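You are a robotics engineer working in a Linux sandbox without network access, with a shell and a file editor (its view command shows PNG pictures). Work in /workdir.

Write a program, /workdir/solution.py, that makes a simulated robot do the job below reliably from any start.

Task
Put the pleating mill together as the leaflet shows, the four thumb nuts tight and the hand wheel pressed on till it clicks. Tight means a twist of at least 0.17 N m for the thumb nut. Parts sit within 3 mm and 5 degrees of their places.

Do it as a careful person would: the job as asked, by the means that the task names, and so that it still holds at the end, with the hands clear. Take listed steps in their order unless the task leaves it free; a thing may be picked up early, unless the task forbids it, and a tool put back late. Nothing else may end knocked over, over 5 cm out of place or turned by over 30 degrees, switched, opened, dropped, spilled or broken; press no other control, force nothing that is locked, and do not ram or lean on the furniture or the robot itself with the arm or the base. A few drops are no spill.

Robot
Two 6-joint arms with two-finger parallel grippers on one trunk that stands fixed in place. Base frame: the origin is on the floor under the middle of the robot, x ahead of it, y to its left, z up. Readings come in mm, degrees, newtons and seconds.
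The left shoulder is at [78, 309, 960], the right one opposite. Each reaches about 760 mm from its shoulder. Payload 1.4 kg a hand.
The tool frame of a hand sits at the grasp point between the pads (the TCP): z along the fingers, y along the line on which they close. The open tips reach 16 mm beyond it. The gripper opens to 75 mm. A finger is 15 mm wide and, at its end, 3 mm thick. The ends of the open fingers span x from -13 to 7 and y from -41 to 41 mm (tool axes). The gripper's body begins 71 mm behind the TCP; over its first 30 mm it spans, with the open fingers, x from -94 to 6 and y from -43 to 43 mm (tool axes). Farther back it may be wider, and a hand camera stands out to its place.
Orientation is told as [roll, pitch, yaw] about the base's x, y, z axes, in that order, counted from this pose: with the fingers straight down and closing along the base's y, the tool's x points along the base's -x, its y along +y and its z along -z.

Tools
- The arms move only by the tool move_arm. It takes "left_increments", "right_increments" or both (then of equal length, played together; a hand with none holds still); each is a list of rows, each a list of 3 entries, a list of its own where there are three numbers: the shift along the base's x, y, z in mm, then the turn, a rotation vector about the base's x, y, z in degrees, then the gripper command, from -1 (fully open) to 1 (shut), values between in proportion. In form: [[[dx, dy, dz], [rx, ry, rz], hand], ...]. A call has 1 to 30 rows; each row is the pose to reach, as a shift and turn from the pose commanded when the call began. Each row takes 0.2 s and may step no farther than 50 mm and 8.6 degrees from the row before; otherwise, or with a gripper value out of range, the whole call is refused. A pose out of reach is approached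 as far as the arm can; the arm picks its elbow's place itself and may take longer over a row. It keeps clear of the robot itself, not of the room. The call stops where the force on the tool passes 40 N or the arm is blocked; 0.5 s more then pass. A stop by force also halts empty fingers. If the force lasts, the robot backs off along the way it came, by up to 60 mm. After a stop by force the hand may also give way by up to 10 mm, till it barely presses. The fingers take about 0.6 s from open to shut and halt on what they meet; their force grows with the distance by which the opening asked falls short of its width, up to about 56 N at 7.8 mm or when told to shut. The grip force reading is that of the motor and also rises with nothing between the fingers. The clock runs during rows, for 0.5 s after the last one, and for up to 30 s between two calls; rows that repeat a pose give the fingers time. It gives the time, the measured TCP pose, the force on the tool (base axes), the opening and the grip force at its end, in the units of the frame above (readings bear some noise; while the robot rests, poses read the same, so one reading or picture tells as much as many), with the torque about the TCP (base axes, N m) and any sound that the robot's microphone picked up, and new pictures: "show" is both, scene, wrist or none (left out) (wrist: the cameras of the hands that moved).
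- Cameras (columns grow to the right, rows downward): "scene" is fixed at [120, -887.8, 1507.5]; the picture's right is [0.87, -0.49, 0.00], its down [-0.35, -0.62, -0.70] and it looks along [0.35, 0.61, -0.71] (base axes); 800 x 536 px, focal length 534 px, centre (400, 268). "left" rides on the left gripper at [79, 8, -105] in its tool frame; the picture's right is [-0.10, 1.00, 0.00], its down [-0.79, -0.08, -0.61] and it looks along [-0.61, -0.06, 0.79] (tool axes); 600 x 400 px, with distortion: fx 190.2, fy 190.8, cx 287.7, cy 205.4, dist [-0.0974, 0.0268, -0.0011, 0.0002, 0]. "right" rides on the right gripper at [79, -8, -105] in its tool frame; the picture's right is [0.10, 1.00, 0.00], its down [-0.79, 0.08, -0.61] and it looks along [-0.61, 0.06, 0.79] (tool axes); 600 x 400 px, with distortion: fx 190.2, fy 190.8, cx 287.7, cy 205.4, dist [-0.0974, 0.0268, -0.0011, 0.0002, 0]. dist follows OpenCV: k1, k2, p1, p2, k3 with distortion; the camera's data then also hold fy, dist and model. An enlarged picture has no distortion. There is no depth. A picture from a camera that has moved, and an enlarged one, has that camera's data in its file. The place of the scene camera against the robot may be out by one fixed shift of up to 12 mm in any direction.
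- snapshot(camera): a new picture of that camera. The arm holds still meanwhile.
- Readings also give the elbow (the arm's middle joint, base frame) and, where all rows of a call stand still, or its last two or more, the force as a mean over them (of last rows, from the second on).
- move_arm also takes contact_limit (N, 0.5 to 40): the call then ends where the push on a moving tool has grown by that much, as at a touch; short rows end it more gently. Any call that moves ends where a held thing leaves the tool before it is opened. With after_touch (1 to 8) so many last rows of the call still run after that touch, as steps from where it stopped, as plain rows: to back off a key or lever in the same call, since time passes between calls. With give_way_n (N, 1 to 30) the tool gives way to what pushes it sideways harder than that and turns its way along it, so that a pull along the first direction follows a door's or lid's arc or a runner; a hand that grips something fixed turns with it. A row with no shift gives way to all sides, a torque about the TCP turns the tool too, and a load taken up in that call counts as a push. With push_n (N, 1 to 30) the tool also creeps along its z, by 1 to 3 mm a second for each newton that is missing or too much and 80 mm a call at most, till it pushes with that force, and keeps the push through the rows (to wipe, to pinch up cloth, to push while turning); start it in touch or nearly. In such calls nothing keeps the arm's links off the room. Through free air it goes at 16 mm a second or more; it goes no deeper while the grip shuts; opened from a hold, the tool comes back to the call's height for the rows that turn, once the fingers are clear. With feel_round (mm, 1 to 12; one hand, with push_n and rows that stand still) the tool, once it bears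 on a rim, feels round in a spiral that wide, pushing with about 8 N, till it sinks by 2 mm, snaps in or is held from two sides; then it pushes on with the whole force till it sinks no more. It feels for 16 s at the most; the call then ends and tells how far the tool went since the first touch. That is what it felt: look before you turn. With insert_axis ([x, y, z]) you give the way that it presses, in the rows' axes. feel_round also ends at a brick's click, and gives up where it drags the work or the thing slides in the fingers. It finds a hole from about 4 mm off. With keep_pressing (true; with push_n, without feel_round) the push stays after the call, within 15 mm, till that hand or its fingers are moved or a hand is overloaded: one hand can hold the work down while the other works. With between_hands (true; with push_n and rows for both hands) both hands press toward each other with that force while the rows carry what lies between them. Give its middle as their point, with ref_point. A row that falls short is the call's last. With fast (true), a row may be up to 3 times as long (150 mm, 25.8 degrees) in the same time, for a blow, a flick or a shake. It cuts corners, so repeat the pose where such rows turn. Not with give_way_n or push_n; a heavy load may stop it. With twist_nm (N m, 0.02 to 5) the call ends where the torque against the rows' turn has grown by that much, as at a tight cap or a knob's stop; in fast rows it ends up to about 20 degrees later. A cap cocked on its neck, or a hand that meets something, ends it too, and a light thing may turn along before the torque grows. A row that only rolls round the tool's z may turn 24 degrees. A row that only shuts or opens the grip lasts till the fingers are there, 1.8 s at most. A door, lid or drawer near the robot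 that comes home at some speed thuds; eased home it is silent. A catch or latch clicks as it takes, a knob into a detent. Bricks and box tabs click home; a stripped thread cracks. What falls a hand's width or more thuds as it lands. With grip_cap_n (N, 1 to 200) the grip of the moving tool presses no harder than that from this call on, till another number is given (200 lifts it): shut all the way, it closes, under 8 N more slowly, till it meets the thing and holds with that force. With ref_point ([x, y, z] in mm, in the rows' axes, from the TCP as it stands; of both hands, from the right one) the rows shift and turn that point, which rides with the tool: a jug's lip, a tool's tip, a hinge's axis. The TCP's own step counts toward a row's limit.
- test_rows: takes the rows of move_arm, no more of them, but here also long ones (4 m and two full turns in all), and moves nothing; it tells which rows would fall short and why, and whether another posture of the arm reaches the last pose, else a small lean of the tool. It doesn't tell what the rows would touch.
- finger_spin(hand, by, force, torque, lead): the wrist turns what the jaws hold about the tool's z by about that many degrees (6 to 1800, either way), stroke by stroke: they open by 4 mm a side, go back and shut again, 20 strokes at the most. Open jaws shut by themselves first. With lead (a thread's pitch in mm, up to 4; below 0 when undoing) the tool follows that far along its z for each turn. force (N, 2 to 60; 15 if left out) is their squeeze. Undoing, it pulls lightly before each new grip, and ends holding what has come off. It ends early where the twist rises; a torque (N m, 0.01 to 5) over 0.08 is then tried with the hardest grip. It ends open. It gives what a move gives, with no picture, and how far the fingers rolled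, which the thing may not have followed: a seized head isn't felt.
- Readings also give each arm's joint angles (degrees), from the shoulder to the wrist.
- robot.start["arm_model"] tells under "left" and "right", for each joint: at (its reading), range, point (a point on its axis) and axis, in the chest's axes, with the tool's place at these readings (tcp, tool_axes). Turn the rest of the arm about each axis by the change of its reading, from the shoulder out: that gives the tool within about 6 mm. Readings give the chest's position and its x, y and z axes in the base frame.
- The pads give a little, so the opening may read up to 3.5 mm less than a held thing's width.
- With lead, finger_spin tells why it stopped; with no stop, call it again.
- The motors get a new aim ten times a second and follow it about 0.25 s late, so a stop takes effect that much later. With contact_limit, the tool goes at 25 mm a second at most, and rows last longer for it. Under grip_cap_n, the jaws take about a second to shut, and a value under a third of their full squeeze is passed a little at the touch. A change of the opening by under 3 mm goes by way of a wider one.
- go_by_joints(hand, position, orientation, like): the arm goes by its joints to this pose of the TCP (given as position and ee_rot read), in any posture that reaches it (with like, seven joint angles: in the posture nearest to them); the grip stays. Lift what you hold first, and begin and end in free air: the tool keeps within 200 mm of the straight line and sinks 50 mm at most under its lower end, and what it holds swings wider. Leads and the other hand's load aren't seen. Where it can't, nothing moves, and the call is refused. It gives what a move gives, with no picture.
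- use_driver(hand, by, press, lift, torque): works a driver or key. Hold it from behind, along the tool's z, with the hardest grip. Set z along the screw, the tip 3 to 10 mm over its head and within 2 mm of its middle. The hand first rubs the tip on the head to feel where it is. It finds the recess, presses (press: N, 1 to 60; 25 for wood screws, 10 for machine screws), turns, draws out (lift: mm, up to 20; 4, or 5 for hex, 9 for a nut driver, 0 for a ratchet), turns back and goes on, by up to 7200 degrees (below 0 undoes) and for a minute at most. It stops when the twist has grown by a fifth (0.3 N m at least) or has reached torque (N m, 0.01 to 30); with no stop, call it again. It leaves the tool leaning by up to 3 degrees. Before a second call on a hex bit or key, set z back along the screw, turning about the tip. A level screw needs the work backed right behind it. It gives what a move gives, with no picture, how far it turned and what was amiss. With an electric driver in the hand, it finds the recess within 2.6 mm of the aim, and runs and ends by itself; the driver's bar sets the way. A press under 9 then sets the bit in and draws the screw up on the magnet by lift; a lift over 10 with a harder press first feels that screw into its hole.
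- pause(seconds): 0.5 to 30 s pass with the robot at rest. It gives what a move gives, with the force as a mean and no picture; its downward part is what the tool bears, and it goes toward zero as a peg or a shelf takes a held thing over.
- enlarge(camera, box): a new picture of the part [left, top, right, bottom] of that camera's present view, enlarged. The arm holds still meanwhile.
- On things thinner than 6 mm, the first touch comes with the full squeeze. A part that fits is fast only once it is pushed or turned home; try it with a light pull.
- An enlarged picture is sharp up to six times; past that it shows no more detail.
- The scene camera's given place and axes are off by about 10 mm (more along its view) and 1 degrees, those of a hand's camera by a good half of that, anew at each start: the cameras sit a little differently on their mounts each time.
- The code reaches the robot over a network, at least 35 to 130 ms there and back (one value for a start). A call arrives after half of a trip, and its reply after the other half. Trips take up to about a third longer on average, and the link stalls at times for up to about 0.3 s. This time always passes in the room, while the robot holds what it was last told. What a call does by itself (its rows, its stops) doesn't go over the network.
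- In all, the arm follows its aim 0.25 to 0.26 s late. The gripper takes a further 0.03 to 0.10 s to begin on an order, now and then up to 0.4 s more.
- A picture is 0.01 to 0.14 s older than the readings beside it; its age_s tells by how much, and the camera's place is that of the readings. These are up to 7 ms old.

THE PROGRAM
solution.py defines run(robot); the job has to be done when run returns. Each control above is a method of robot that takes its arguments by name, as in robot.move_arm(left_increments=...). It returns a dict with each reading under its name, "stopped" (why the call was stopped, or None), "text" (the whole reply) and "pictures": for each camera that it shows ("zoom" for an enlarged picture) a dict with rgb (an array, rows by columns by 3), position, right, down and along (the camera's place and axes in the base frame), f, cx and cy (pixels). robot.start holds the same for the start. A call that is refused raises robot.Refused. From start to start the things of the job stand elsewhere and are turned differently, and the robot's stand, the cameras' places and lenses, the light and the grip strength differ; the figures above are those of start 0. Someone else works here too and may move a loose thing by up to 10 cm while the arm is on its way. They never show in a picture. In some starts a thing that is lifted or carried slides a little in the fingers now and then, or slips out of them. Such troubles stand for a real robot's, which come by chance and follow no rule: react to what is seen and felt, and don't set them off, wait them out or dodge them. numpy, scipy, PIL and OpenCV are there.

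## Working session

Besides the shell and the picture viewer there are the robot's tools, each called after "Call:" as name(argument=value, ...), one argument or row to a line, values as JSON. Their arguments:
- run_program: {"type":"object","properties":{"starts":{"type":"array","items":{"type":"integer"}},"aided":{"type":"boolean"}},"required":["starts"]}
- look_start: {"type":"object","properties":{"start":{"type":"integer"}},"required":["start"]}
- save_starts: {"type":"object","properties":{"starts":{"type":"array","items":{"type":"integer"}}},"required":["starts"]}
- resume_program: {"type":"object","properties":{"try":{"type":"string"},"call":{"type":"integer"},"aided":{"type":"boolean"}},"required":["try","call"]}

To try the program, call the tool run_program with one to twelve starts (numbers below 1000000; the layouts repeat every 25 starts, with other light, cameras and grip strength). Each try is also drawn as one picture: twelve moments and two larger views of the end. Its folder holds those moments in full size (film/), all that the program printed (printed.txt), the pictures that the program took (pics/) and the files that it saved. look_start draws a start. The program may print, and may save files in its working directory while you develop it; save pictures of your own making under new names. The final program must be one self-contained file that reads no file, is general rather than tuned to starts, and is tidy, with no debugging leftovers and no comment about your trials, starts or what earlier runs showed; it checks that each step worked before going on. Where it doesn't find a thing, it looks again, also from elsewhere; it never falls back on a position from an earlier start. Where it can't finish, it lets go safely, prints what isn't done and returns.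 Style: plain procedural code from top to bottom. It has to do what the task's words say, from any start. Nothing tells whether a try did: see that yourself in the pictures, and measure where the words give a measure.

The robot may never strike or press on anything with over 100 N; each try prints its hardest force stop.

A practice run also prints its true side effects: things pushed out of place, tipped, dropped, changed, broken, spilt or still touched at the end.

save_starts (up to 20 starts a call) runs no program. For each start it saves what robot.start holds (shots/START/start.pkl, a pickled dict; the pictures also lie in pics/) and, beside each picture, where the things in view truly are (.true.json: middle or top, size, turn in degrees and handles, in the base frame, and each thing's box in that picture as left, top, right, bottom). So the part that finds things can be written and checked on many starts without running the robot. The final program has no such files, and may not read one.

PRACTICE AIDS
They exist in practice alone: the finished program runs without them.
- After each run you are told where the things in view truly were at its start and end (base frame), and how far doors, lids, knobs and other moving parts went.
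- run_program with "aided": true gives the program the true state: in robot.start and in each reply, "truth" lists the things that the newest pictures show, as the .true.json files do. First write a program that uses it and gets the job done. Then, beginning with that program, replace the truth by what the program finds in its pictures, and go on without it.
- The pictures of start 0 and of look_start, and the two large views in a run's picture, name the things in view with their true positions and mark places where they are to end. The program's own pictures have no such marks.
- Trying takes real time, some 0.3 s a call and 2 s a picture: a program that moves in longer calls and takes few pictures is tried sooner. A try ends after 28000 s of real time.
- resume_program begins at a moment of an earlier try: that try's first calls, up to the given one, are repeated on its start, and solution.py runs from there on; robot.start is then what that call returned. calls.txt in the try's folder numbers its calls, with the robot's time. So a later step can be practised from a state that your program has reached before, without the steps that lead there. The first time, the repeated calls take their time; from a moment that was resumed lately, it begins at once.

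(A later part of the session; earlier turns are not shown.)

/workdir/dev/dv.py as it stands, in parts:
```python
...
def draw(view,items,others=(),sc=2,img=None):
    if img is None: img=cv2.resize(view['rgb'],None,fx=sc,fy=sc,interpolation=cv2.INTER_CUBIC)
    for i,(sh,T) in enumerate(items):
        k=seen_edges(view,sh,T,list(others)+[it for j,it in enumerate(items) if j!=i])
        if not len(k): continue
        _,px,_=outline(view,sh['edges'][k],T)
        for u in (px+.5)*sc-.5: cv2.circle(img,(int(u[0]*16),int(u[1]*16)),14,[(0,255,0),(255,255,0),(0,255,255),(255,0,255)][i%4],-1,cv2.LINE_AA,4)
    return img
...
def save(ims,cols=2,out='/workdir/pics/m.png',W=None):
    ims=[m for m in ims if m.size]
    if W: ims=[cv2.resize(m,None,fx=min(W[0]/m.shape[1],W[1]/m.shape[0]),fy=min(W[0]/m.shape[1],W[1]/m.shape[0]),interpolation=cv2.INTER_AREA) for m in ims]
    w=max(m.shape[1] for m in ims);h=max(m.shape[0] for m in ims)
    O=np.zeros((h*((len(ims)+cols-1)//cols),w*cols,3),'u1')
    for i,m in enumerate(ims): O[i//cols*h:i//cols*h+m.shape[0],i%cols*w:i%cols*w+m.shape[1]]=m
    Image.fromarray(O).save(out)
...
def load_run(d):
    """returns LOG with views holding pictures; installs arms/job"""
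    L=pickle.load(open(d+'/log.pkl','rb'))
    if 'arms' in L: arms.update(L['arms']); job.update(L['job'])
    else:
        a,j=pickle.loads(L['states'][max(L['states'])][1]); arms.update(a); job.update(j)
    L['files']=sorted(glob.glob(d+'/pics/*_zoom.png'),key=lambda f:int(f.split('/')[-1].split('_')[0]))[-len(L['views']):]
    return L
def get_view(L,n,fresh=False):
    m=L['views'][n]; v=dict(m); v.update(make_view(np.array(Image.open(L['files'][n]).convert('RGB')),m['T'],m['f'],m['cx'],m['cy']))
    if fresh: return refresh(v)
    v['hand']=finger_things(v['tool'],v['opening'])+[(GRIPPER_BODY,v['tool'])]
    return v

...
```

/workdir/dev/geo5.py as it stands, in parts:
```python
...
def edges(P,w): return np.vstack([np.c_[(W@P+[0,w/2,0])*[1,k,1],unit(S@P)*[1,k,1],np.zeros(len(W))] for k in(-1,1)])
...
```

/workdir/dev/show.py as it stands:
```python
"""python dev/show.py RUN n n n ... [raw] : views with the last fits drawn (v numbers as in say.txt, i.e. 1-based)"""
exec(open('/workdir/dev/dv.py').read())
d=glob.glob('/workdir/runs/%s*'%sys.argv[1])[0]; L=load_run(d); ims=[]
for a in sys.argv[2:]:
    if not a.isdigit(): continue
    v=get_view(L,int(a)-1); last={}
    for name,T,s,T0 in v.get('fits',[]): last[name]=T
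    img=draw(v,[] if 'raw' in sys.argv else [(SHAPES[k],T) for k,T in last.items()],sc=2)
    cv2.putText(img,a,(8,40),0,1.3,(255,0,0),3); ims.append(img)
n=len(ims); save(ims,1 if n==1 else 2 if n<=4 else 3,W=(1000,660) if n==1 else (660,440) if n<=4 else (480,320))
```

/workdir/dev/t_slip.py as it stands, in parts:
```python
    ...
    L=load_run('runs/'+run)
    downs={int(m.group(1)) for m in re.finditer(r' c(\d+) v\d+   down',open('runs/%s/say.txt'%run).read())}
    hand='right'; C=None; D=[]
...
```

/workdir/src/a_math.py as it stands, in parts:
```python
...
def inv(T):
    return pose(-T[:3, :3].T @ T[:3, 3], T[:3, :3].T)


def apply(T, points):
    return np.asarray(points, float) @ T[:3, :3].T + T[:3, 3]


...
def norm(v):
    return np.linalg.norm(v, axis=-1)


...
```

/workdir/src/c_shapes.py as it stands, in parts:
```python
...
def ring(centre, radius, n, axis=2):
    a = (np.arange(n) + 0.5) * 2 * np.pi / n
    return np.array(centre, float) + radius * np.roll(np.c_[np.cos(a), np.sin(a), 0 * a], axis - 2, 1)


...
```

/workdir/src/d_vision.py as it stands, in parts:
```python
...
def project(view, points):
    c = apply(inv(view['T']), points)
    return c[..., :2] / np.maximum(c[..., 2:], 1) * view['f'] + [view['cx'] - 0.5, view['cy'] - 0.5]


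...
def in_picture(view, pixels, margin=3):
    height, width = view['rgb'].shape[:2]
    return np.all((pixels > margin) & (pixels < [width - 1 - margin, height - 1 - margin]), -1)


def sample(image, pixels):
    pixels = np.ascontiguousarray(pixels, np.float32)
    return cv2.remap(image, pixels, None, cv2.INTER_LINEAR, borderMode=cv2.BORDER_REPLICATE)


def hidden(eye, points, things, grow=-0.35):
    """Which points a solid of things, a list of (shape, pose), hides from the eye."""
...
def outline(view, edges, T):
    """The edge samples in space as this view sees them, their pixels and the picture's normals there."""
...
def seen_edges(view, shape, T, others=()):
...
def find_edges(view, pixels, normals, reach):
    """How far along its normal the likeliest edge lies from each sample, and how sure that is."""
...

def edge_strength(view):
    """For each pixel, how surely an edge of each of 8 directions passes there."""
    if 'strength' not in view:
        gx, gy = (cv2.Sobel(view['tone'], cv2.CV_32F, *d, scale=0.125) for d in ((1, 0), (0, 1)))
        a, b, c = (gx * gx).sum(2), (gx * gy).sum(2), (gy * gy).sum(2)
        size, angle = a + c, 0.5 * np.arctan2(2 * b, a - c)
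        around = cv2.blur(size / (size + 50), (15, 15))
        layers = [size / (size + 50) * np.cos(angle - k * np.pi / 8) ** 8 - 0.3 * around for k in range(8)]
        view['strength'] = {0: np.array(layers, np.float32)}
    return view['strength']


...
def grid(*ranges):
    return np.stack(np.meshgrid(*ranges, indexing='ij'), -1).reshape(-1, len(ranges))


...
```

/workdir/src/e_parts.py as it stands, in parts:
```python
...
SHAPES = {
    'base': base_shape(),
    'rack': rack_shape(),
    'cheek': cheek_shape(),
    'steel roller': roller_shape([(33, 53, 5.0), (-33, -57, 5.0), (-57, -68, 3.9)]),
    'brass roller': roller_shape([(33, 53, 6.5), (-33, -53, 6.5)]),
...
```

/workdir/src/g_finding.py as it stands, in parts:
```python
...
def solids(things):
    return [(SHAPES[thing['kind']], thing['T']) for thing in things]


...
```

```bash
cd /workdir; grep -v ' mill \| down \| held ' runs/029_start29/say.txt | sed -n '/MARK thumb/,$p' | cut -c1-200
```

```text
 981 c572 v28 MARK thumb nut
 981 c572 v28 PLAN thumb nut left True 14.01 23.20 [-5.48  0.   21.07] [(array([328.13,  63.73, 741.2 ]), 32, 37), (array([528.21,  60.47, 845.87]), 32, 37)] [np.float64(43.2), np.float64(31.2)]
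 994 c576 v29 recheck thumb nut [-0.04  0.63 -0.2  -0.02  0.03  0.  ] 0.53 [0.53 1.   1.  ]
 997 c578 v30 recheck thumb nut [ 0.39  0.47  0.38  0.02 -0.02 -0.  ] 0.42 [0.42 1.   1.  ]
1001 c580 v30 at grasp [ 0.42 -0.72  0.29  0.11  0.26 -0.18] [-0.1, -0.5, 1.9]
1002 c581 v30 shut 22.80 51.00
1004 c582 v30 lifted [ 0.08  0.5  27.81]
1013 c590 v35 line up [ 0.48 -0.19 -0.78 -0.    0.03  0.11] 0.53
1015 c591 v35 lower -4.50 [ 0.61  0.53  2.62  0.05 -0.31 -0.11] [5.1, -5.3, 3.1]
1015 c593 v37 ON [ 0.72  0.13  2.37  0.11 -0.68 -0.19]
1018 c596 v39 line up [ 0.23  2.45  1.61 -0.02  0.14  0.09] 2.47
1023 c598 v39 lower -4.50 [ 1.57 -1.2   1.8   0.04 -0.32 -0.08] [5.4, -4.7, 4.7]
1023 c600 v41 ON [ 1.72 -0.78  2.13 -0.01 -0.18 -0.09]
1026 c603 v43 line up [-1.23 -0.59 -4.03  0.16  0.58  0.13] 1.41
1033 c606 v43 lower -4.50 [-0.83 -0.46  1.03 -0.05  0.03 -0.21] [1.5, -1.7, 3.2]
1033 c608 v45 ON [-1.03 -0.46  0.79 -0.17  0.39 -0.24]
1040 c610 v45 stroke 72.00
1044 c614 v47 SITS thumb nut [-0.17  0.15  6.2  -0.13 -0.14 -0.  ] 0.39 98
1044 c614 v47 ready [-5.58  0.61  1.41 -0.17  0.17 -0.16]
1052 c617 v47 turned 6.20 143.57 [-0.01, -0.14, 0.06] 50.50 21.40
1056 c621 v49 SITS thumb nut [-0.14  0.19  5.59 -0.07  0.07 -0.  ] 0.35 98
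1056 c621 v49 ready [ 1.2  -0.38 -0.41 -0.16 -0.31  0.3 ]
1064 c624 v49 turned 5.59 144.03 [0.03, -0.22, 0.02] 50.60 21.40
1068 c626 v49 ready [ 1.65 -0.88 -2.22 -0.38 -0.82  0.09]
1074 c629 v49 turned 5.09 143.73 [0.0, -0.34, 0.03] 50.10 22.00
1078 c631 v49 ready [ 1.75  0.52 -0.59  0.36 -0.08  0.12]
1083 c634 v49 turned 4.59 142.67 [0.13, 0.22, 0.04] 51.30 22.80
1088 c636 v49 ready [ 0.94  0.94 -0.22  0.31 -0.24  0.55]
1093 c639 v49 turned 4.10 143.62 [0.14, 0.03, 0.01] 50.80 22.60
1097 c643 v51 SITS thumb nut [-0.17  0.26  3.68 -0.22  0.08  0.  ] 0.37 98
1097 c643 v51 ready [ 1.77  0.35 -0.89  0.22 -0.47  0.15]
1104 c646 v51 turned 3.68 143.62 [0.14, 0.15, 0.06] 51.10 22.00
1108 c648 v51 ready [ 1.28 -2.74  0.01 -0.1  -0.21  0.38]
1113 c651 v51 turned 3.19 143.97 [-0.23, -0.28, 0.04] 46.90 21.40
1117 c653 v51 ready [ 1.21 -0.26 -1.06 -0.38 -0.32 -0.03]
1123 c656 v51 turned 2.69 144.18 [-0.05, -0.35, 0.04] 49.90 22.00
1127 c658 v51 ready [-0.5  -1.47 -3.37 -0.2  -0.53  0.15]
1132 c661 v51 turned 2.19 143.78 [-0.11, -0.39, 0.01] 50.90 22.70
1137 c665 v53 SITS thumb nut [-0.22  0.27  1.63 -0.16 -0.03  0.  ] 0.38 98
1137 c665 v53 ready [-0.68 -1.41 -2.41 -0.45 -0.18  0.29]
1144 c668 v53 turned 1.63 144.38 [-0.11, -0.42, 0.1] 51.10 22.70
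1148 c670 v53 ready [-1.62  1.09 -3.24 -0.38 -0.32 -0.04]
1153 c673 v53 turned 1.13 143.47 [0.16, -0.1, 0.06] 51.10 22.10
1158 c675 v53 ready [ 3.53 -2.38  1.89  0.13 -0.84  0.44]
1160 c678 v53 !! move_arm stopped in row 16 (left hand): the torque grew by the amount asked; the commanded pose is now the measured one None
1165 c678 v53 STOPPED stopped in row 16 (left hand): the torque grew by the amount asked; the commanded pose is now the measured one
1165 c678 v53 turned 0.64 102.56 [-0.03, 0.34, -0.13] 47.80 21.30
1169 c682 v55 SITS thumb nut [-0.3   0.39  0.58 -0.17 -0.03 -0.  ] 0.33 98
1169 c682 v55 ready [-0.63  1.15 -0.72 -0.41 -0.2   0.04]
1172 c685 v55 !! move_arm stopped in row 7 (left hand): the torque grew by the amount asked; the commanded pose is now the measured one None
1174 c685 v55 STOPPED stopped in row 7 (left hand): the torque grew by the amount asked; the commanded pose is now the measured one
1174 c685 v55 turned 0.58 11.87 [-0.07, -0.23, -0.12] 44.70 21.20
1176 c686 v55 opened [ 0.3  -0.31  1.7 ]
1178 c689 v57 SITS thumb nut [-0.04  0.17  0.59 -0.12  0.14 -0.  ] 0.40 91
1178 c689 v57 MARK thumb nut
1178 c689 v57 PLAN thumb nut right True 17.02 23.20 [-5.48  0.   21.07] [(array([ 622.5 , -323.08,  741.08]), 32, 49), (array([531.82, -28.19, 845.87]), 32, 29)] [np.float64(43.2), np.float64(31.2)]
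1190 c693 v58 recheck thumb nut [-1.08  0.2  -0.05 -0.01 -0.01 -0.  ] 0.53 [0.53 1.   1.  ]
1193 c695 v59 recheck thumb nut [ 0.01 -2.71 -1.06 -0.01 -0.02 -0.  ] 0.33 [0.33 1.   1.  ]
1197 c697 v59 at grasp [-0.47  0.46 -0.02  0.08 -0.01 -0.01] [-0.1, 0.1, 0.8]
1198 c698 v59 shut 22.80 50.80
1200 c699 v59 lifted [-2.03  0.69 27.36]
1210 c707 v64 line up [-0.35  2.59 -3.28 -0.06  0.16  0.25] 2.67
1217 c710 v64 lower -4.50 [-0.58  0.16  0.15  0.26  0.26 -0.16] [1.0, 0.4, 2.0]
1217 c712 v66 ON [-0.13 -0.49  0.59 -0.95  0.45 -0.26]
1224 c714 v66 stroke 60.00
1228 c718 v68 SITS thumb nut [-0.14 -0.02  6.65  0.04 -0.12  0.  ] 0.29 97
1228 c718 v68 ready [ 2.63  0.4   1.01  0.25 -0.32 -0.07]
1236 c721 v68 turned 6.65 119.60 [0.18, 0.19, 0.09] 50.70 22.00
1239 c725 v70 SITS thumb nut [-0.01 -0.03  6.22  0.   -0.    0.  ] 0.29 98
1239 c725 v70 ready [ 3.01 -1.69  1.14  0.31 -0.72  0.04]
1247 c728 v70 turned 6.22 119.10 [0.01, 0.0, 0.07] 48.30 21.50
1251 c730 v70 ready [ 1.1  -2.65 -0.39  0.1  -0.12  0.17]
1256 c733 v70 turned 5.80 119.56 [0.07, 0.01, 0.05] 51.60 23.10
1260 c735 v70 ready [ 1.36 -1.03 -0.36  0.24 -0.71  0.37]
1265 c738 v70 turned 5.39 119.68 [0.28, 0.04, 0.05] 50.60 22.10
1269 c740 v70 ready [ 3.57 -1.67  1.64  0.24 -0.54 -0.22]
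1274 c743 v70 turned 4.97 119.58 [0.13, -0.11, 0.03] 50.50 21.60
1278 c747 v72 SITS thumb nut [-0.06 -0.02  4.64  0.1  -0.03  0.  ] 0.27 98
1278 c747 v72 ready [ 2.11 -3.67 -3.05  0.3  -0.82  0.62]
1284 c750 v72 turned 4.64 119.00 [0.04, 0.04, 0.07] 51.40 22.70
1288 c752 v72 ready [ 2.83 -3.23  0.69  0.13 -0.62  0.36]
1293 c755 v72 turned 4.23 118.95 [-0.17, 0.32, 0.05] 49.00 21.40
1297 c757 v72 ready [ 1.11 -3.27 -0.77  0.31 -0.8   0.62]
1302 c760 v72 turned 3.81 119.31 [0.1, -0.11, 0.01] 51.20 22.70
1306 c762 v72 ready [ 3.32 -1.4   0.97  0.26 -0.52  0.11]
1311 c765 v72 turned 3.40 119.74 [0.32, 0.0, 0.03] 51.30 23.00
1315 c769 v74 SITS thumb nut [ 0.03  0.06  2.62 -0.16 -0.13 -0.  ] 0.30 98
1315 c769 v74 ready [ 1.72 -2.29 -0.32 -0.35 -0.95  0.37]
1321 c772 v74 turned 2.62 119.49 [0.09, 0.37, 0.01] 48.40 21.10
1325 c774 v74 ready [ 1.42 -1.97 -0.77  0.17 -0.41  0.27]
1330 c777 v74 turned 2.20 119.27 [-0.06, 0.29, 0.07] 51.50 22.40
1334 c779 v74 ready [ 2.49 -2.79  1.72 -0.02 -0.73  0.28]
1339 c782 v74 turned 1.79 119.94 [0.23, -0.15, 0.13] 51.30 22.60
1344 c784 v74 ready [ 0.44 -1.07 -2.42  0.14 -0.54 -0.22]
1349 c787 v74 turned 1.37 119.63 [0.38, -0.1, 0.09] 48.10 21.10
1352 c791 v76 SITS thumb nut [ 0.08  0.    1.27  0.05 -0.07  0.  ] 0.27 98
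1352 c791 v76 ready [ 3.78 -2.1   0.8   0.   -0.55  0.03]
1359 c794 v76 turned 1.27 119.26 [0.15, -0.09, 0.13] 51.50 22.80
1363 c796 v76 ready [ 1.62 -3.27 -0.48  0.17 -0.91  0.71]
1365 c799 v76 !! move_arm stopped in row 7 (right hand): the torque grew by the amount asked; the commanded pose is now the measured one None
1368 c799 v76 STOPPED stopped in row 7 (right hand): the torque grew by the amount asked; the commanded pose is now the measured one
1368 c799 v76 turned 0.85 32.94 [0.08, 0.17, -0.04] 50.90 22.30
1371 c802 v77 drift 2.53
1373 c805 v79 SITS thumb nut [-0.   -0.04  0.79  0.07 -0.09 -0.  ] 0.28 97
1373 c805 v79 ready [-0.9  -1.7  -1.    0.32 -0.32 -0.4 ]
1376 c808 v79 !! move_arm stopped in row 3 (right hand): the torque grew by the amount asked; the commanded pose is now the measured one None
1377 c808 v79 STOPPED stopped in row 3 (right hand): the torque grew by the amount asked; the commanded pose is now the measured one
1377 c808 v79 turned 0.79 0.44 [0.03, -0.14, -0.1] 45.90 21.30
1378 c809 v79 opened [0.   0.1  0.21]
1381 c812 v81 drift 2.66
1383 c814 v82 SITS thumb nut [-0.21 -0.04  2.53  0.05 -0.14  0.  ] 0.35 91
1383 c814 v82 MARK thumb nut
```

```bash
cd /workdir && python - <<'EOF'
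exec(open('dev/dv.py').read())
L=load_run('runs/029_start29')
print(np.array([v['drift'] for v in L['views']]))
c=[c for c in L['calls'] if c[0]=='enlarge'][5]
print(c[2].keys(), c[3])
import json
print(open(L['files'][5].replace('.png','.json')).read()[:900])
EOF
python dev/show.py 029 78 80 81 82
```

```text
[0.37 0.44 0.78 1.14 1.42 0.33 0.51 0.34 0.26 0.28 0.83 1.33 1.97 2.2  2.2  1.96 1.96 2.28 2.28 1.25 0.99 0.53 0.88 0.81 0.96 0.97 0.97 0.97 0.65 0.57 0.34 0.59 0.59 1.15 1.15 0.33 0.27 0.73 0.73
 0.74 0.79 0.57 0.57 0.51 0.51 0.84 0.85 1.02 1.07 0.94 0.92 0.92 0.98 0.6  0.76 0.44 0.41 0.61 0.76 0.96 0.88 0.88 1.21 1.24 1.28 1.38 1.35 1.32 1.62 1.62 1.03 1.03 1.73 1.65 1.36 1.36 2.53 1.47
 1.47 2.04 2.66 1.34]
dict_keys(['stopped', '1.82 times; it has an f, cx and cy of its own']) 1.82 times; it has an f, cx and cy of its own
{"position": [371.1, -153.0, 1050.5], "right": [-0.0585, 0.9983, 0.0045], "down": [0.4193, 0.0205, 0.9076], "along": [0.906, 0.055, -0.4197], "f": 346.0, "cx": 300.5, "cy": 376.9, "age_s": 0.035}
```

View /workdir/pics/m.png

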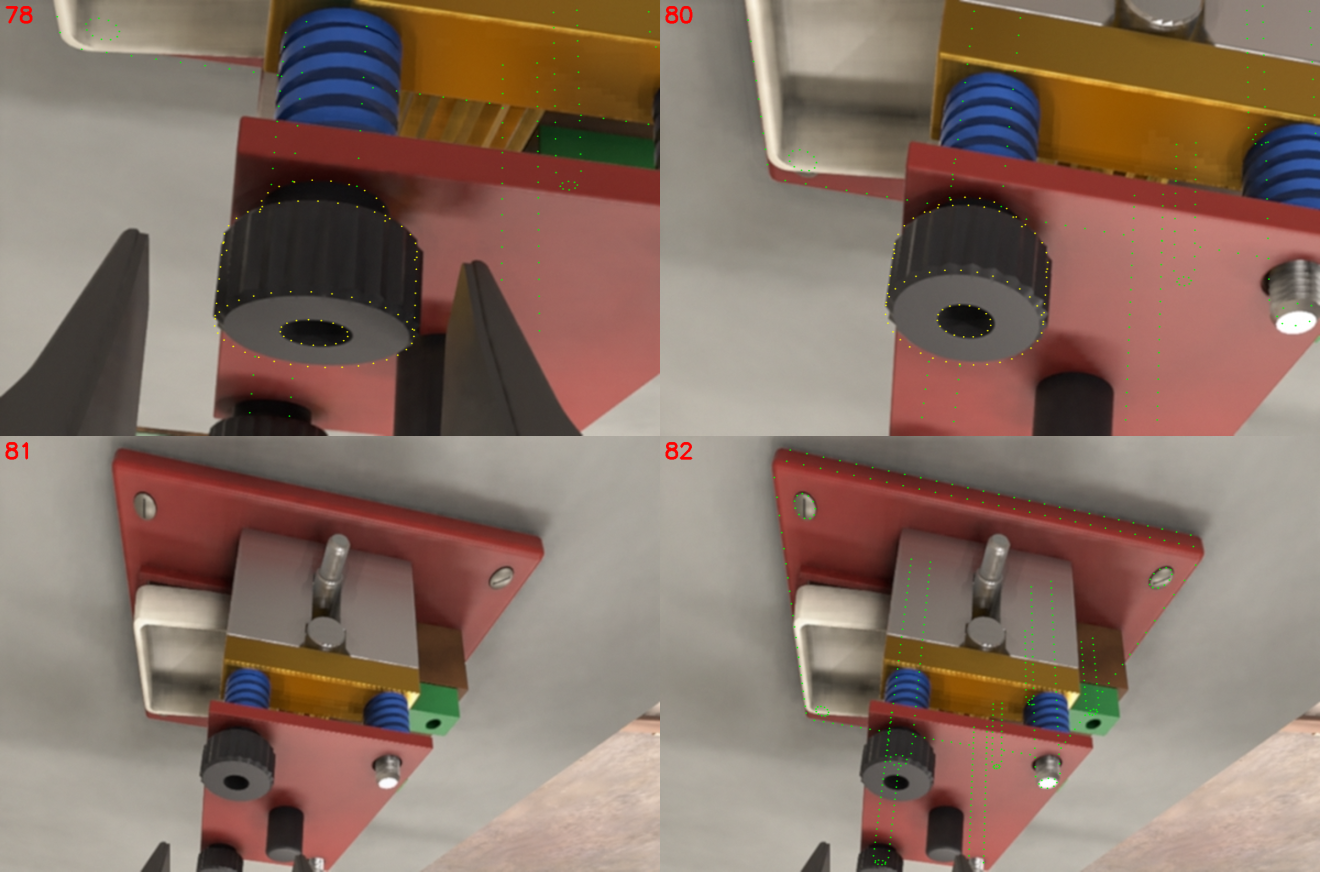

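```bash
cd /workdir
cat > dev/t_pocket.py <<'EOF'
exec(open('/workdir/dev/dv.py').read())
def say(*a): pass
ims=[]
for run in ('022_start29','022_start36','022_start26'):
    L=load_run('runs/'+run)
    for n,m in enumerate(L['views'][:110]):
        f=[x for x in m['fits'] if x[0]=='base']
        if not f or f[-1][2]<0.45: continue
        T=f[-1][1]; eye=apply(inv(T),m['T'][:3,3])
        ppm=m['f']/norm(eye-[46,0,0])
        v=get_view(L,n)
        p=apply(T,[[46,0,3]])
        if ppm>2.2 and not hidden(m['T'][:3,3],p,v['hand']+[(SHAPES[t['kind']],t['T']) for t in m['things'] if t['state']=='placed'])[0] and in_picture(v,project(v,p),40)[0]:
            print(run,n,eye,round(ppm,1))
            # rectified top view at wall height
            g=grid(np.arange(85,10,-0.15),np.arange(38,-38,-0.15),[5.0]).reshape(500,-1,3)
            ims.append(sample(v['rgb'],project(v,apply(T,g))))
for im in ims:
    for x in range(20,85,10): cv2.line(im,(0,int((85-x)/.15)),(12,int((85-x)/.15)),(0,255,0))
    for y in range(-30,31,10): cv2.line(im,(int((38-y)/.15),0),(int((38-y)/.15),12),(0,255,0))
save(ims[::max(1,len(ims)//6)][:6],3)
EOF
python dev/t_pocket.py
```

```text
022_start29 45 [-119.14   52.86  131.  ] 2.4
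022_start29 55 [-140.01  -33.11  109.87] 2.4
022_start36 46 [-157.15   34.18  104.23] 2.4
022_start26 46 [-114.32   23.72  139.03] 2.5
022_start26 77 [  17.33 -118.51  163.02] 2.6
022_start26 79 [  17.69 -114.79  152.64] 2.7
022_start26 81 [  17.28 -117.77  148.55] 2.7
022_start26 83 [  15.64 -115.26  154.17] 2.6
022_start26 85 [  17.2  -115.37  144.13] 2.7
022_start26 87 [  16.36 -114.88  154.12] 2.6
022_start26 89 [  17.21 -116.63  142.98] 2.8
022_start26 91 [  15.44 -117.1   154.34] 2.6
022_start26 93 [  17.22 -115.5   153.08] 2.6
022_start26 95 [  16.83 -113.96  157.38] 2.6
022_start26 97 [  17.35 -115.09  154.76] 2.6
022_start26 100 [  17.39 -114.92  156.93] 2.6
022_start26 102 [  16.91 -114.31  155.68] 2.6
022_start26 104 [  17.02 -114.05  157.87] 2.6
022_start26 108 [  17.23 -114.94  158.47] 2.6
```

View /workdir/pics/m.png

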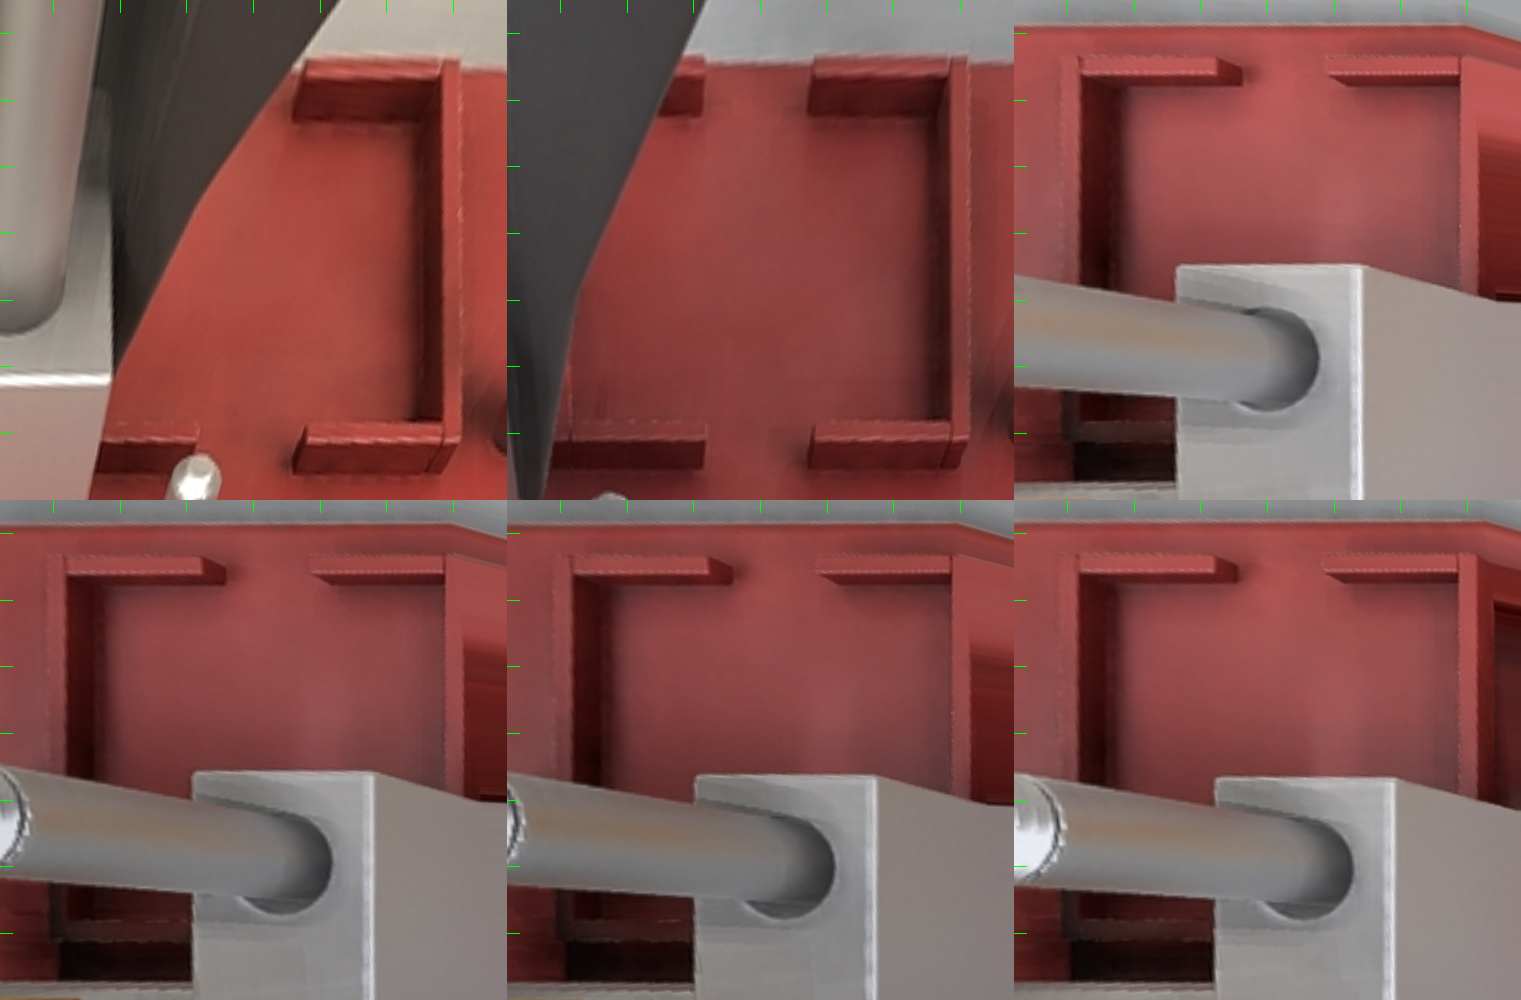

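```bash
cd /workdir && cat dev/t_plan.py; nproc; free -g | head -2
```

```text
exec(open('dev/dv.py').read())
import json,os
def say(*a): pass
NAME={'die spring':'spring','slotted cheek':'cheek','catch tray':'tray'}
MILL={0:(555.5,-180),1:(505.5,-180),2:(505.5,-180),3:(505.5,-80),4:(505.5,20),5:(505.5,-130),6:(505.5,-80),7:(505.5,-80),8:(505.5,-80),9:(505.5,-80),10:(505.5,-80),11:(555.5,-130)}
NUTS={0:[(671,-104),(726,-379),(362,-248),(399,-163)],1:[(439,-327),(386,-261),(446,-97),(364,-317)]}
def truth_of(layout):
    T={}
    for c in ['scene','left','right']:
        for t in json.load(open(f'shots/{layout}/pics/000_{c}.true.json'))['things']: T[(t['name'],tuple(t['centre']))]=t
    return list(T.values())
STEPS=[('cheek',(0,43,0)),('cheek',(0,-43,0)),('steel roller',(0,0,23.7)),('brass roller',(0,0,49.1)),('feed block',(-44,0,0)),('side guide',(-44,23,36)),('side guide',(-44,-23,36)),('tray',(46.5,0,0)),('pressure bar',(0,43,58)),('pressure bar',(0,-43,58))]+[('spring',(x,y,70)) for x,y in POSTS]+[('top plate',(0,0,90))]+[('thumb nut',(x,y,100)) for x,y in POSTS]+[('hand wheel',(0,-66,23.7))]
def setup(k,mill=None):
    for h in HANDS: arms[h]={'errors':np.zeros(19),'shift':np.zeros(3),'held':None}
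    job['mill']=pose([*(mill or MILL[k]),BASE_TOP]); job['things']=[{'kind':'base','T':job['mill'],'state':'fixed'}]
    for t in truth_of(k):
        kind=NAME.get(t['name'],t['name'])
        if kind=='steel roller':
            T=pose([*t['centre'][:2],TABLE],rz(t['yaw']-5))
            job['things']+=[{'kind':'rack','T':T,'state':'fixed'}]+[{'kind':n,'T':T@pose(p),'state':'loose'} for n,p in ON_RACK.items()]
        elif kind not in ON_RACK:
            job['things'].append({'kind':kind,'T':pose([*t['centre'][:2],TABLE],rz(t['yaw']+90)),'state':'loose'})
    for p in NUTS.get(k,[]): job['things'].append({'kind':'thumb nut','T':pose([*p,TABLE]),'state':'loose'})
def show(kind,p,t):
    s=''
    for T,o in zip(p['tools'],p['openings']):
        s+=' | %s tilt%2.0f lean%3.0f yaw%4.0f room%3.0f open%2.0f'%(T[:3,3].round().astype(int),tilt_of(T),np.degrees(np.arcsin(T[2,1])),np.degrees(np.arctan2(-T[0,1],T[1,1])),room_to_move(p['hand'],T),o)
    print('%-12s %s %s c%4.1f w%2.0f g%s'%(kind,'DIR' if p['direct'] else 'rel',p['hand'][0],p['cost'],p['width'],p['grasp'][:3,3].round().astype(int)),s,'%.0fs'%t,flush=True)
if len(sys.argv)>1:
  for k in map(int,sys.argv[1:]):
    setup(k); print('layout',k,MILL[k])
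    for kind,p in STEPS:
        if not things_of(kind,'loose'): continue
        for _ in range(3):
            t=time.time(); plan=plan_step(kind,pose(p))
            if plan is None:
                print(kind,'NO PLAN',[(x['T'][:2,3],yaw_of(x['T'])) for x in things_of(kind,'loose')]); things_of(kind,'loose')[0].update(T=job['mill']@pose(p),state='placed'); break
            show(kind,plan,time.time()-t); th=plan['thing']
            if plan['direct']: th.update(T=job['mill']@pose(p),state='placed'); break
            th.update(T=plan['tools'][1]@inv(plan['grasp']),relays=th.get('relays',0)+1)
2
               total        used        free      shared  buff/cache   available
Mem:               3           0           3           0           0           3
```

```bash
cd /workdir && python - <<'EOF'
import glob,re,collections
import numpy as np
np.set_printoptions(precision=2,suppress=True,linewidth=220)
C=collections.defaultdict(list); R=collections.defaultdict(list)
for f in sorted(glob.glob('runs/0[12]*/say.txt')):
    for l in open(f):
        m=re.match(r' *\d+ c\d+ v\d+ (confirm|recheck) ([a-z ]+) \[(.*?)\](.*)\[(.*?)\]',l)
        if m:
            (C if m[1]=='confirm' else R)[m[2]].append((float(m[4].split()[-1]),f[5:16],m[3],m[5]))
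for name,D in (('confirm',C),('recheck',R)):
    print(name)
    for k,v in D.items(): print(' ',k,len(v),np.sort([x[0] for x in v])[:14],np.median([x[0] for x in v]))
for x in sorted(C['cheek'])[:22]: print(x)
EOF
ls runs/012_start25; grep -c . runs/012_start25/printed.txt
```

```text
confirm
  rack 5 [0.39 0.42 0.42 0.47 0.47] 0.42
  spring 23 [0.4  0.43 0.47 0.48 0.5  0.5  0.53 0.53 0.53 0.55 0.57 0.58 0.59 0.6 ] 0.58
  side guide 10 [0.56 0.56 0.57 0.59 0.6  0.6  0.63 0.69 0.71 0.74] 0.6
  pressure bar 10 [0.47 0.53 0.58 0.62 0.62 0.63 0.73 0.73 0.75 0.83] 0.625
  feed block 5 [0.62 0.65 0.75 0.81 0.82] 0.75
  thumb nut 22 [0.04 0.18 0.38 0.4  0.41 0.42 0.43 0.44 0.44 0.45 0.46 0.47 0.47 0.47] 0.46499999999999997
  tray 6 [0.42 0.43 0.5  0.5  0.51 0.56] 0.5
  top plate 5 [0.56 0.77 0.78 0.81 0.85] 0.78
  cheek 26 [0.14 0.15 0.19 0.19 0.19 0.22 0.22 0.22 0.26 0.27 0.27 0.28 0.33 0.35] 0.33999999999999997
recheck
  cheek 30 [0.14 0.25 0.28 0.29 0.36 0.36 0.37 0.38 0.4  0.42 0.42 0.43 0.44 0.45] 0.51
  spring 30 [0.   0.   0.   0.41 0.46 0.48 0.49 0.49 0.5  0.52 0.56 0.57 0.57 0.58] 0.6
  steel roller 14 [0.39 0.41 0.45 0.46 0.47 0.48 0.49 0.49 0.49 0.5  0.51 0.51 0.59 0.6 ] 0.49
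  brass roller 15 [0.   0.39 0.46 0.48 0.48 0.49 0.49 0.49 0.5  0.52 0.54 0.55 0.55 0.63] 0.49
  hand wheel 14 [0.46 0.47 0.5  0.51 0.51 0.51 0.51 0.52 0.52 0.53 0.54 0.54 0.58 0.64] 0.515
  feed block 6 [0.7  0.74 0.77 0.82 0.86 0.91] 0.7949999999999999
  side guide 14 [0.57 0.67 0.69 0.69 0.69 0.71 0.71 0.72 0.72 0.74 0.75 0.75 0.75 0.77] 0.715
  thumb nut 11 [0.33 0.36 0.38 0.42 0.53 0.53 0.54 0.57 0.62 0.63 0.64] 0.53
  tray 8 [0.14 0.31 0.51 0.51 0.53 0.54 0.57 0.63] 0.52
  pressure bar 4 [0.67 0.74 0.83 0.88] 0.7849999999999999
  top plate 6 [0.73 0.74 0.75 0.77 0.78 0.78] 0.76
(0.14, '022_start36', '551.53 333.72 720.04', '0.26 1.   0.53')
(0.15, '022_start26', ' 751.96 -275.21  720.08', '0.18 0.95 0.84')
(0.19, '022_start36', ' 504.59 -262.2   720.11', '0.19 1.   0.98')
(0.19, '022_start36', ' 785.49 -171.    719.78', '0.24 1.   0.76')
(0.19, '022_start36', ' 786.89 -169.19  719.85', '0.26 1.   0.75')
(0.22, '022_start36', ' 525.44 -536.76  719.83', '0.23 1.   0.93')
(0.22, '022_start36', '543.22 329.07 720.  ', '0.43 1.   0.53')
(0.22, '022_start36', '702.17 436.24 720.11', '0.23 1.   0.96')
(0.26, '022_start36', '695.11 446.56 720.03', '0.28 1.   0.94')
(0.27, '022_start36', '597.37 330.58 719.95', '0.42 1.   0.64')
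(0.27, '022_start36', '602.44 331.04 720.03', '0.43 1.   0.64')
(0.28, '022_start36', '697.06 449.23 720.09', '0.29 1.   0.95')
(0.33, '022_start36', '702.1  422.22 720.  ', '0.35 0.79 0.94')
(0.35, '022_start28', ' 642.38 -119.    719.88', '0.41 1.   0.85')
(0.4, '022_start36', ' 484.13 -285.31  719.94', '0.4 1.  1. ')
(0.41, '022_start28', ' 650.86 -108.78  719.62', '0.51 0.93 0.82')
(0.41, '022_start36', '708.91 175.65 718.92', '0.43 1.   0.95')
(0.43, '022_start36', ' 499.62 -283.75  720.01', '0.44 1.   0.98')
(0.49, '022_start36', '560.13  30.07 718.97', '0.54 1.   0.91')
(0.5, '022_start26', '580.45 140.7  718.9 ', '0.54 1.   0.94')
(0.5, '022_start29', '360.97  14.08 718.62', '0.56 1.   0.9 ')
(0.51, '015_start27', '396.42 -61.01 719.18', '0.57 1.   0.89')
calls.txt
film
film.png
log.pkl
pics
printed.txt
say.txt
solution.py
1
```

```bash
cd /workdir && grep 'confirm cheek' runs/022_start36/say.txt runs/022_start28/say.txt | grep ' 0\.[345][0-9] \[' | cut -c1-140; python - <<'EOF'
exec(open('dev/dv.py').read())
import re
def say(*a): pass
ims=[]
for run in ('022_start36','022_start28'):
    L=load_run('runs/'+run)
    for l in open('runs/%s/say.txt'%run):
        m=re.match(r' *\d+ c\d+ v(\d+) confirm cheek \[(.*?)\] \S+ (\S+)',l)
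        if m and float(m[3])>0.34:
            v=get_view(L,int(m[1])-1); T=[f for f in v['fits'] if f[0]=='cheek'][-1][1]
            im=draw(v,[(SHAPES['cheek'],T)]); cv2.putText(im,m[3],(8,60),0,2,(255,0,0),4); ims.append(im)
save(ims[:9],3,W=(450,300))
EOF
```

```text
runs/022_start36/say.txt:  95 c48 v22 confirm cheek [560.13  30.07 718.97] 73.92 0.49 [0.54 1.   0.91]
runs/022_start36/say.txt:  95 c49 v23 confirm cheek [708.91 175.65 718.92] 111.68 0.41 [0.43 1.   0.95]
runs/022_start36/say.txt: 253 c136 v61 confirm cheek [702.1  422.22 720.  ] 29.23 0.33 [0.35 0.79 0.94]
runs/022_start36/say.txt: 276 c151 v70 confirm cheek [ 484.13 -285.31  719.94] 1.52 0.40 [0.4 1.  1. ]
runs/022_start36/say.txt: 350 c195 v93 confirm cheek [ 499.62 -283.75  720.01] 1.54 0.43 [0.44 1.   0.98]
runs/022_start28/say.txt: 108 c57 v29 confirm cheek [ 642.38 -119.    719.88] 30.90 0.35 [0.41 1.   0.85]
runs/022_start28/say.txt: 115 c65 v36 confirm cheek [ 650.86 -108.78  719.62] 30.64 0.41 [0.51 0.93 0.82]
```

View /workdir/pics/m.png

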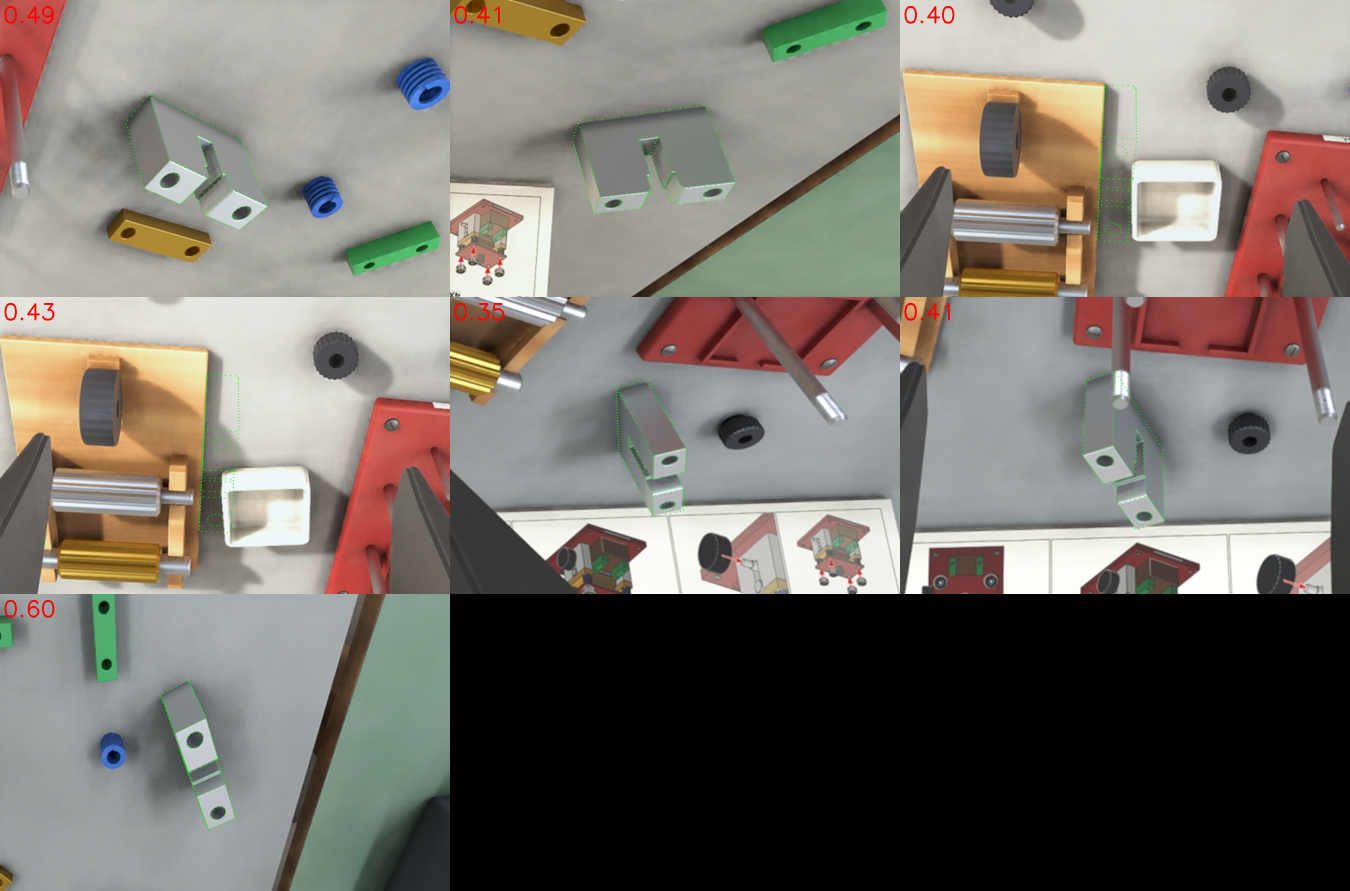

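```bash
cd /workdir && python - <<'EOF'
s=open('src/d_vision.py').read()
s=s.replace('''def edge_strength(view):''','''def edge_support(view, shape, T, others):
    """The share of the shape's outline that lies on edges. Samples that crowd together count as one,
    and the outline has to be there in both of its main directions."""
    _, pixels, normals = outline(view, shape['edges'][seen_edges(view, shape, T, others)], T)
    if len(pixels) < 8:
        return 0.0
    gaps, sure = find_edges(view, pixels, normals, 2)
    crowd = np.exp(-(norm(pixels[:, None] - pixels) / (3 * view['f'] / norm(T[:3, 3] - view['T'][:3, 3]))) ** 2).sum(1)
    weights = (normals @ ring([0, 0, 0], 1, 16)[:8, :2].T) ** 2 / crowd[:, None]
    shares = (sure * np.exp(-gaps ** 2 / 1.5)) @ weights / weights.sum(0)
    return np.sqrt(shares.min() * shares.mean())


def edge_strength(view):''')
open('src/d_vision.py','w').write(s)
EOF
cat > dev/t_sup.py <<'EOF'
exec(open('/workdir/dev/dv.py').read())
import re,collections
def say(*a): pass
D=collections.defaultdict(list)
for run in ('022_start36','022_start28','022_start26','022_start29','015_start27'):
    L=load_run('runs/'+run)
    for l in open('runs/%s/say.txt'%run):
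        m=re.match(r' *\d+ c\d+ v(\d+) (confirm|recheck) ([a-z ]+) \[(.*?)\](.*)\[(.*?)\]',l)
        if m:
            v=get_view(L,int(m[1])-1); F=[f for f in v['fits'] if f[0]==m[3]]
            if not F: continue
            T=F[0][1] if m[2]=='recheck' else F[-1][1]
            others=solids([t for t in v['things'] if t['state']!='held' and not (t['kind']==m[3] and norm(t['T'][:3,3]-T[:3,3])<25)])
            why=[float(x) for x in m[6].split()]
            D[m[3]].append((edge_support(v,SHAPES[m[3]],T,others)*why[2]*min(why[1]/.6,1),float(m[5].split()[-1]),run[-2:],m[1],m[2][0]))
for k,x in D.items():
    x=sorted(x); print(k,' '.join('%.2f/%.2f%s'%(a[0],a[1],'(%s:%s%s)'%a[2:] if k=='cheek' and a[1]>.3 and a[0]<.45 else '') for a in (x if k=='cheek' else x[:8])))
EOF
python dev/t_sup.py
```

```text
rack 0.39/0.39 0.41/0.42 0.42/0.42 0.42/0.47 0.43/0.47
spring 0.38/0.46 0.39/0.40 0.40/0.49 0.42/0.43 0.45/0.56 0.45/0.41 0.50/0.53 0.50/0.53
side guide 0.48/0.56 0.50/0.60 0.53/0.57 0.54/0.56 0.59/0.59 0.61/0.60 0.62/0.63 0.67/0.69
pressure bar 0.44/0.47 0.44/0.53 0.56/0.58 0.60/0.62 0.60/0.62 0.61/0.63 0.65/0.67 0.68/0.75
thumb nut 0.02/0.04 0.15/0.18 0.37/0.38 0.37/0.40 0.41/0.44 0.42/0.42 0.42/0.44 0.46/0.51
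cheek 0.04/0.14 0.04/0.33(36:61c) 0.06/0.28 0.06/0.22 0.06/0.26 0.07/0.22 0.07/0.27 0.08/0.27 0.10/0.40(36:70c) 0.11/0.14 0.11/0.25 0.11/0.15 0.12/0.29 0.12/0.40(36:71r) 0.13/0.19 0.13/0.43(36:93c) 0.14/0.28 0.14/0.19 0.14/0.19 0.16/0.42(36:97r) 0.16/0.42(36:94r) 0.17/0.44(36:73r) 0.18/0.43(36:96r) 0.19/0.22 0.29/0.36(28:42r) 0.31/0.37(36:50r) 0.32/0.38(36:51r) 0.34/0.35(28:29c) 0.37/0.41(28:36c) 0.37/0.41(36:23c) 0.39/0.36(28:41r) 0.41/0.45(28:51r) 0.44/0.50(26:37c) 0.45/0.49 0.50/0.50 0.51/0.50 0.53/0.51 0.53/0.60 0.53/0.55 0.53/0.52 0.54/0.55 0.55/0.56 0.55/0.54 0.57/0.58 0.57/0.58 0.58/0.64 0.58/0.56 0.60/0.54 0.60/0.54 0.60/0.58 0.60/0.58 0.64/0.64 0.64/0.61 0.64/0.61 0.68/0.71 0.70/0.74
top plate 0.55/0.56 0.77/0.77 0.77/0.78 0.82/0.81 0.84/0.85
tray 0.12/0.14 0.28/0.31 0.38/0.42 0.39/0.43 0.42/0.53 0.43/0.50 0.44/0.50 0.47/0.51
feed block 0.59/0.62 0.63/0.65 0.74/0.75 0.78/0.81 0.80/0.82 0.81/0.86 0.88/0.91
hand wheel 0.45/0.46 0.46/0.51 0.46/0.51 0.52/0.51 0.57/0.58 0.64/0.64
steel roller 0.40/0.46 0.45/0.49 0.45/0.45 0.47/0.48 0.55/0.59 0.62/0.60
brass roller 0.38/0.39 0.45/0.50 0.46/0.49 0.48/0.48 0.57/0.55 0.63/0.63 0.64/0.66
```

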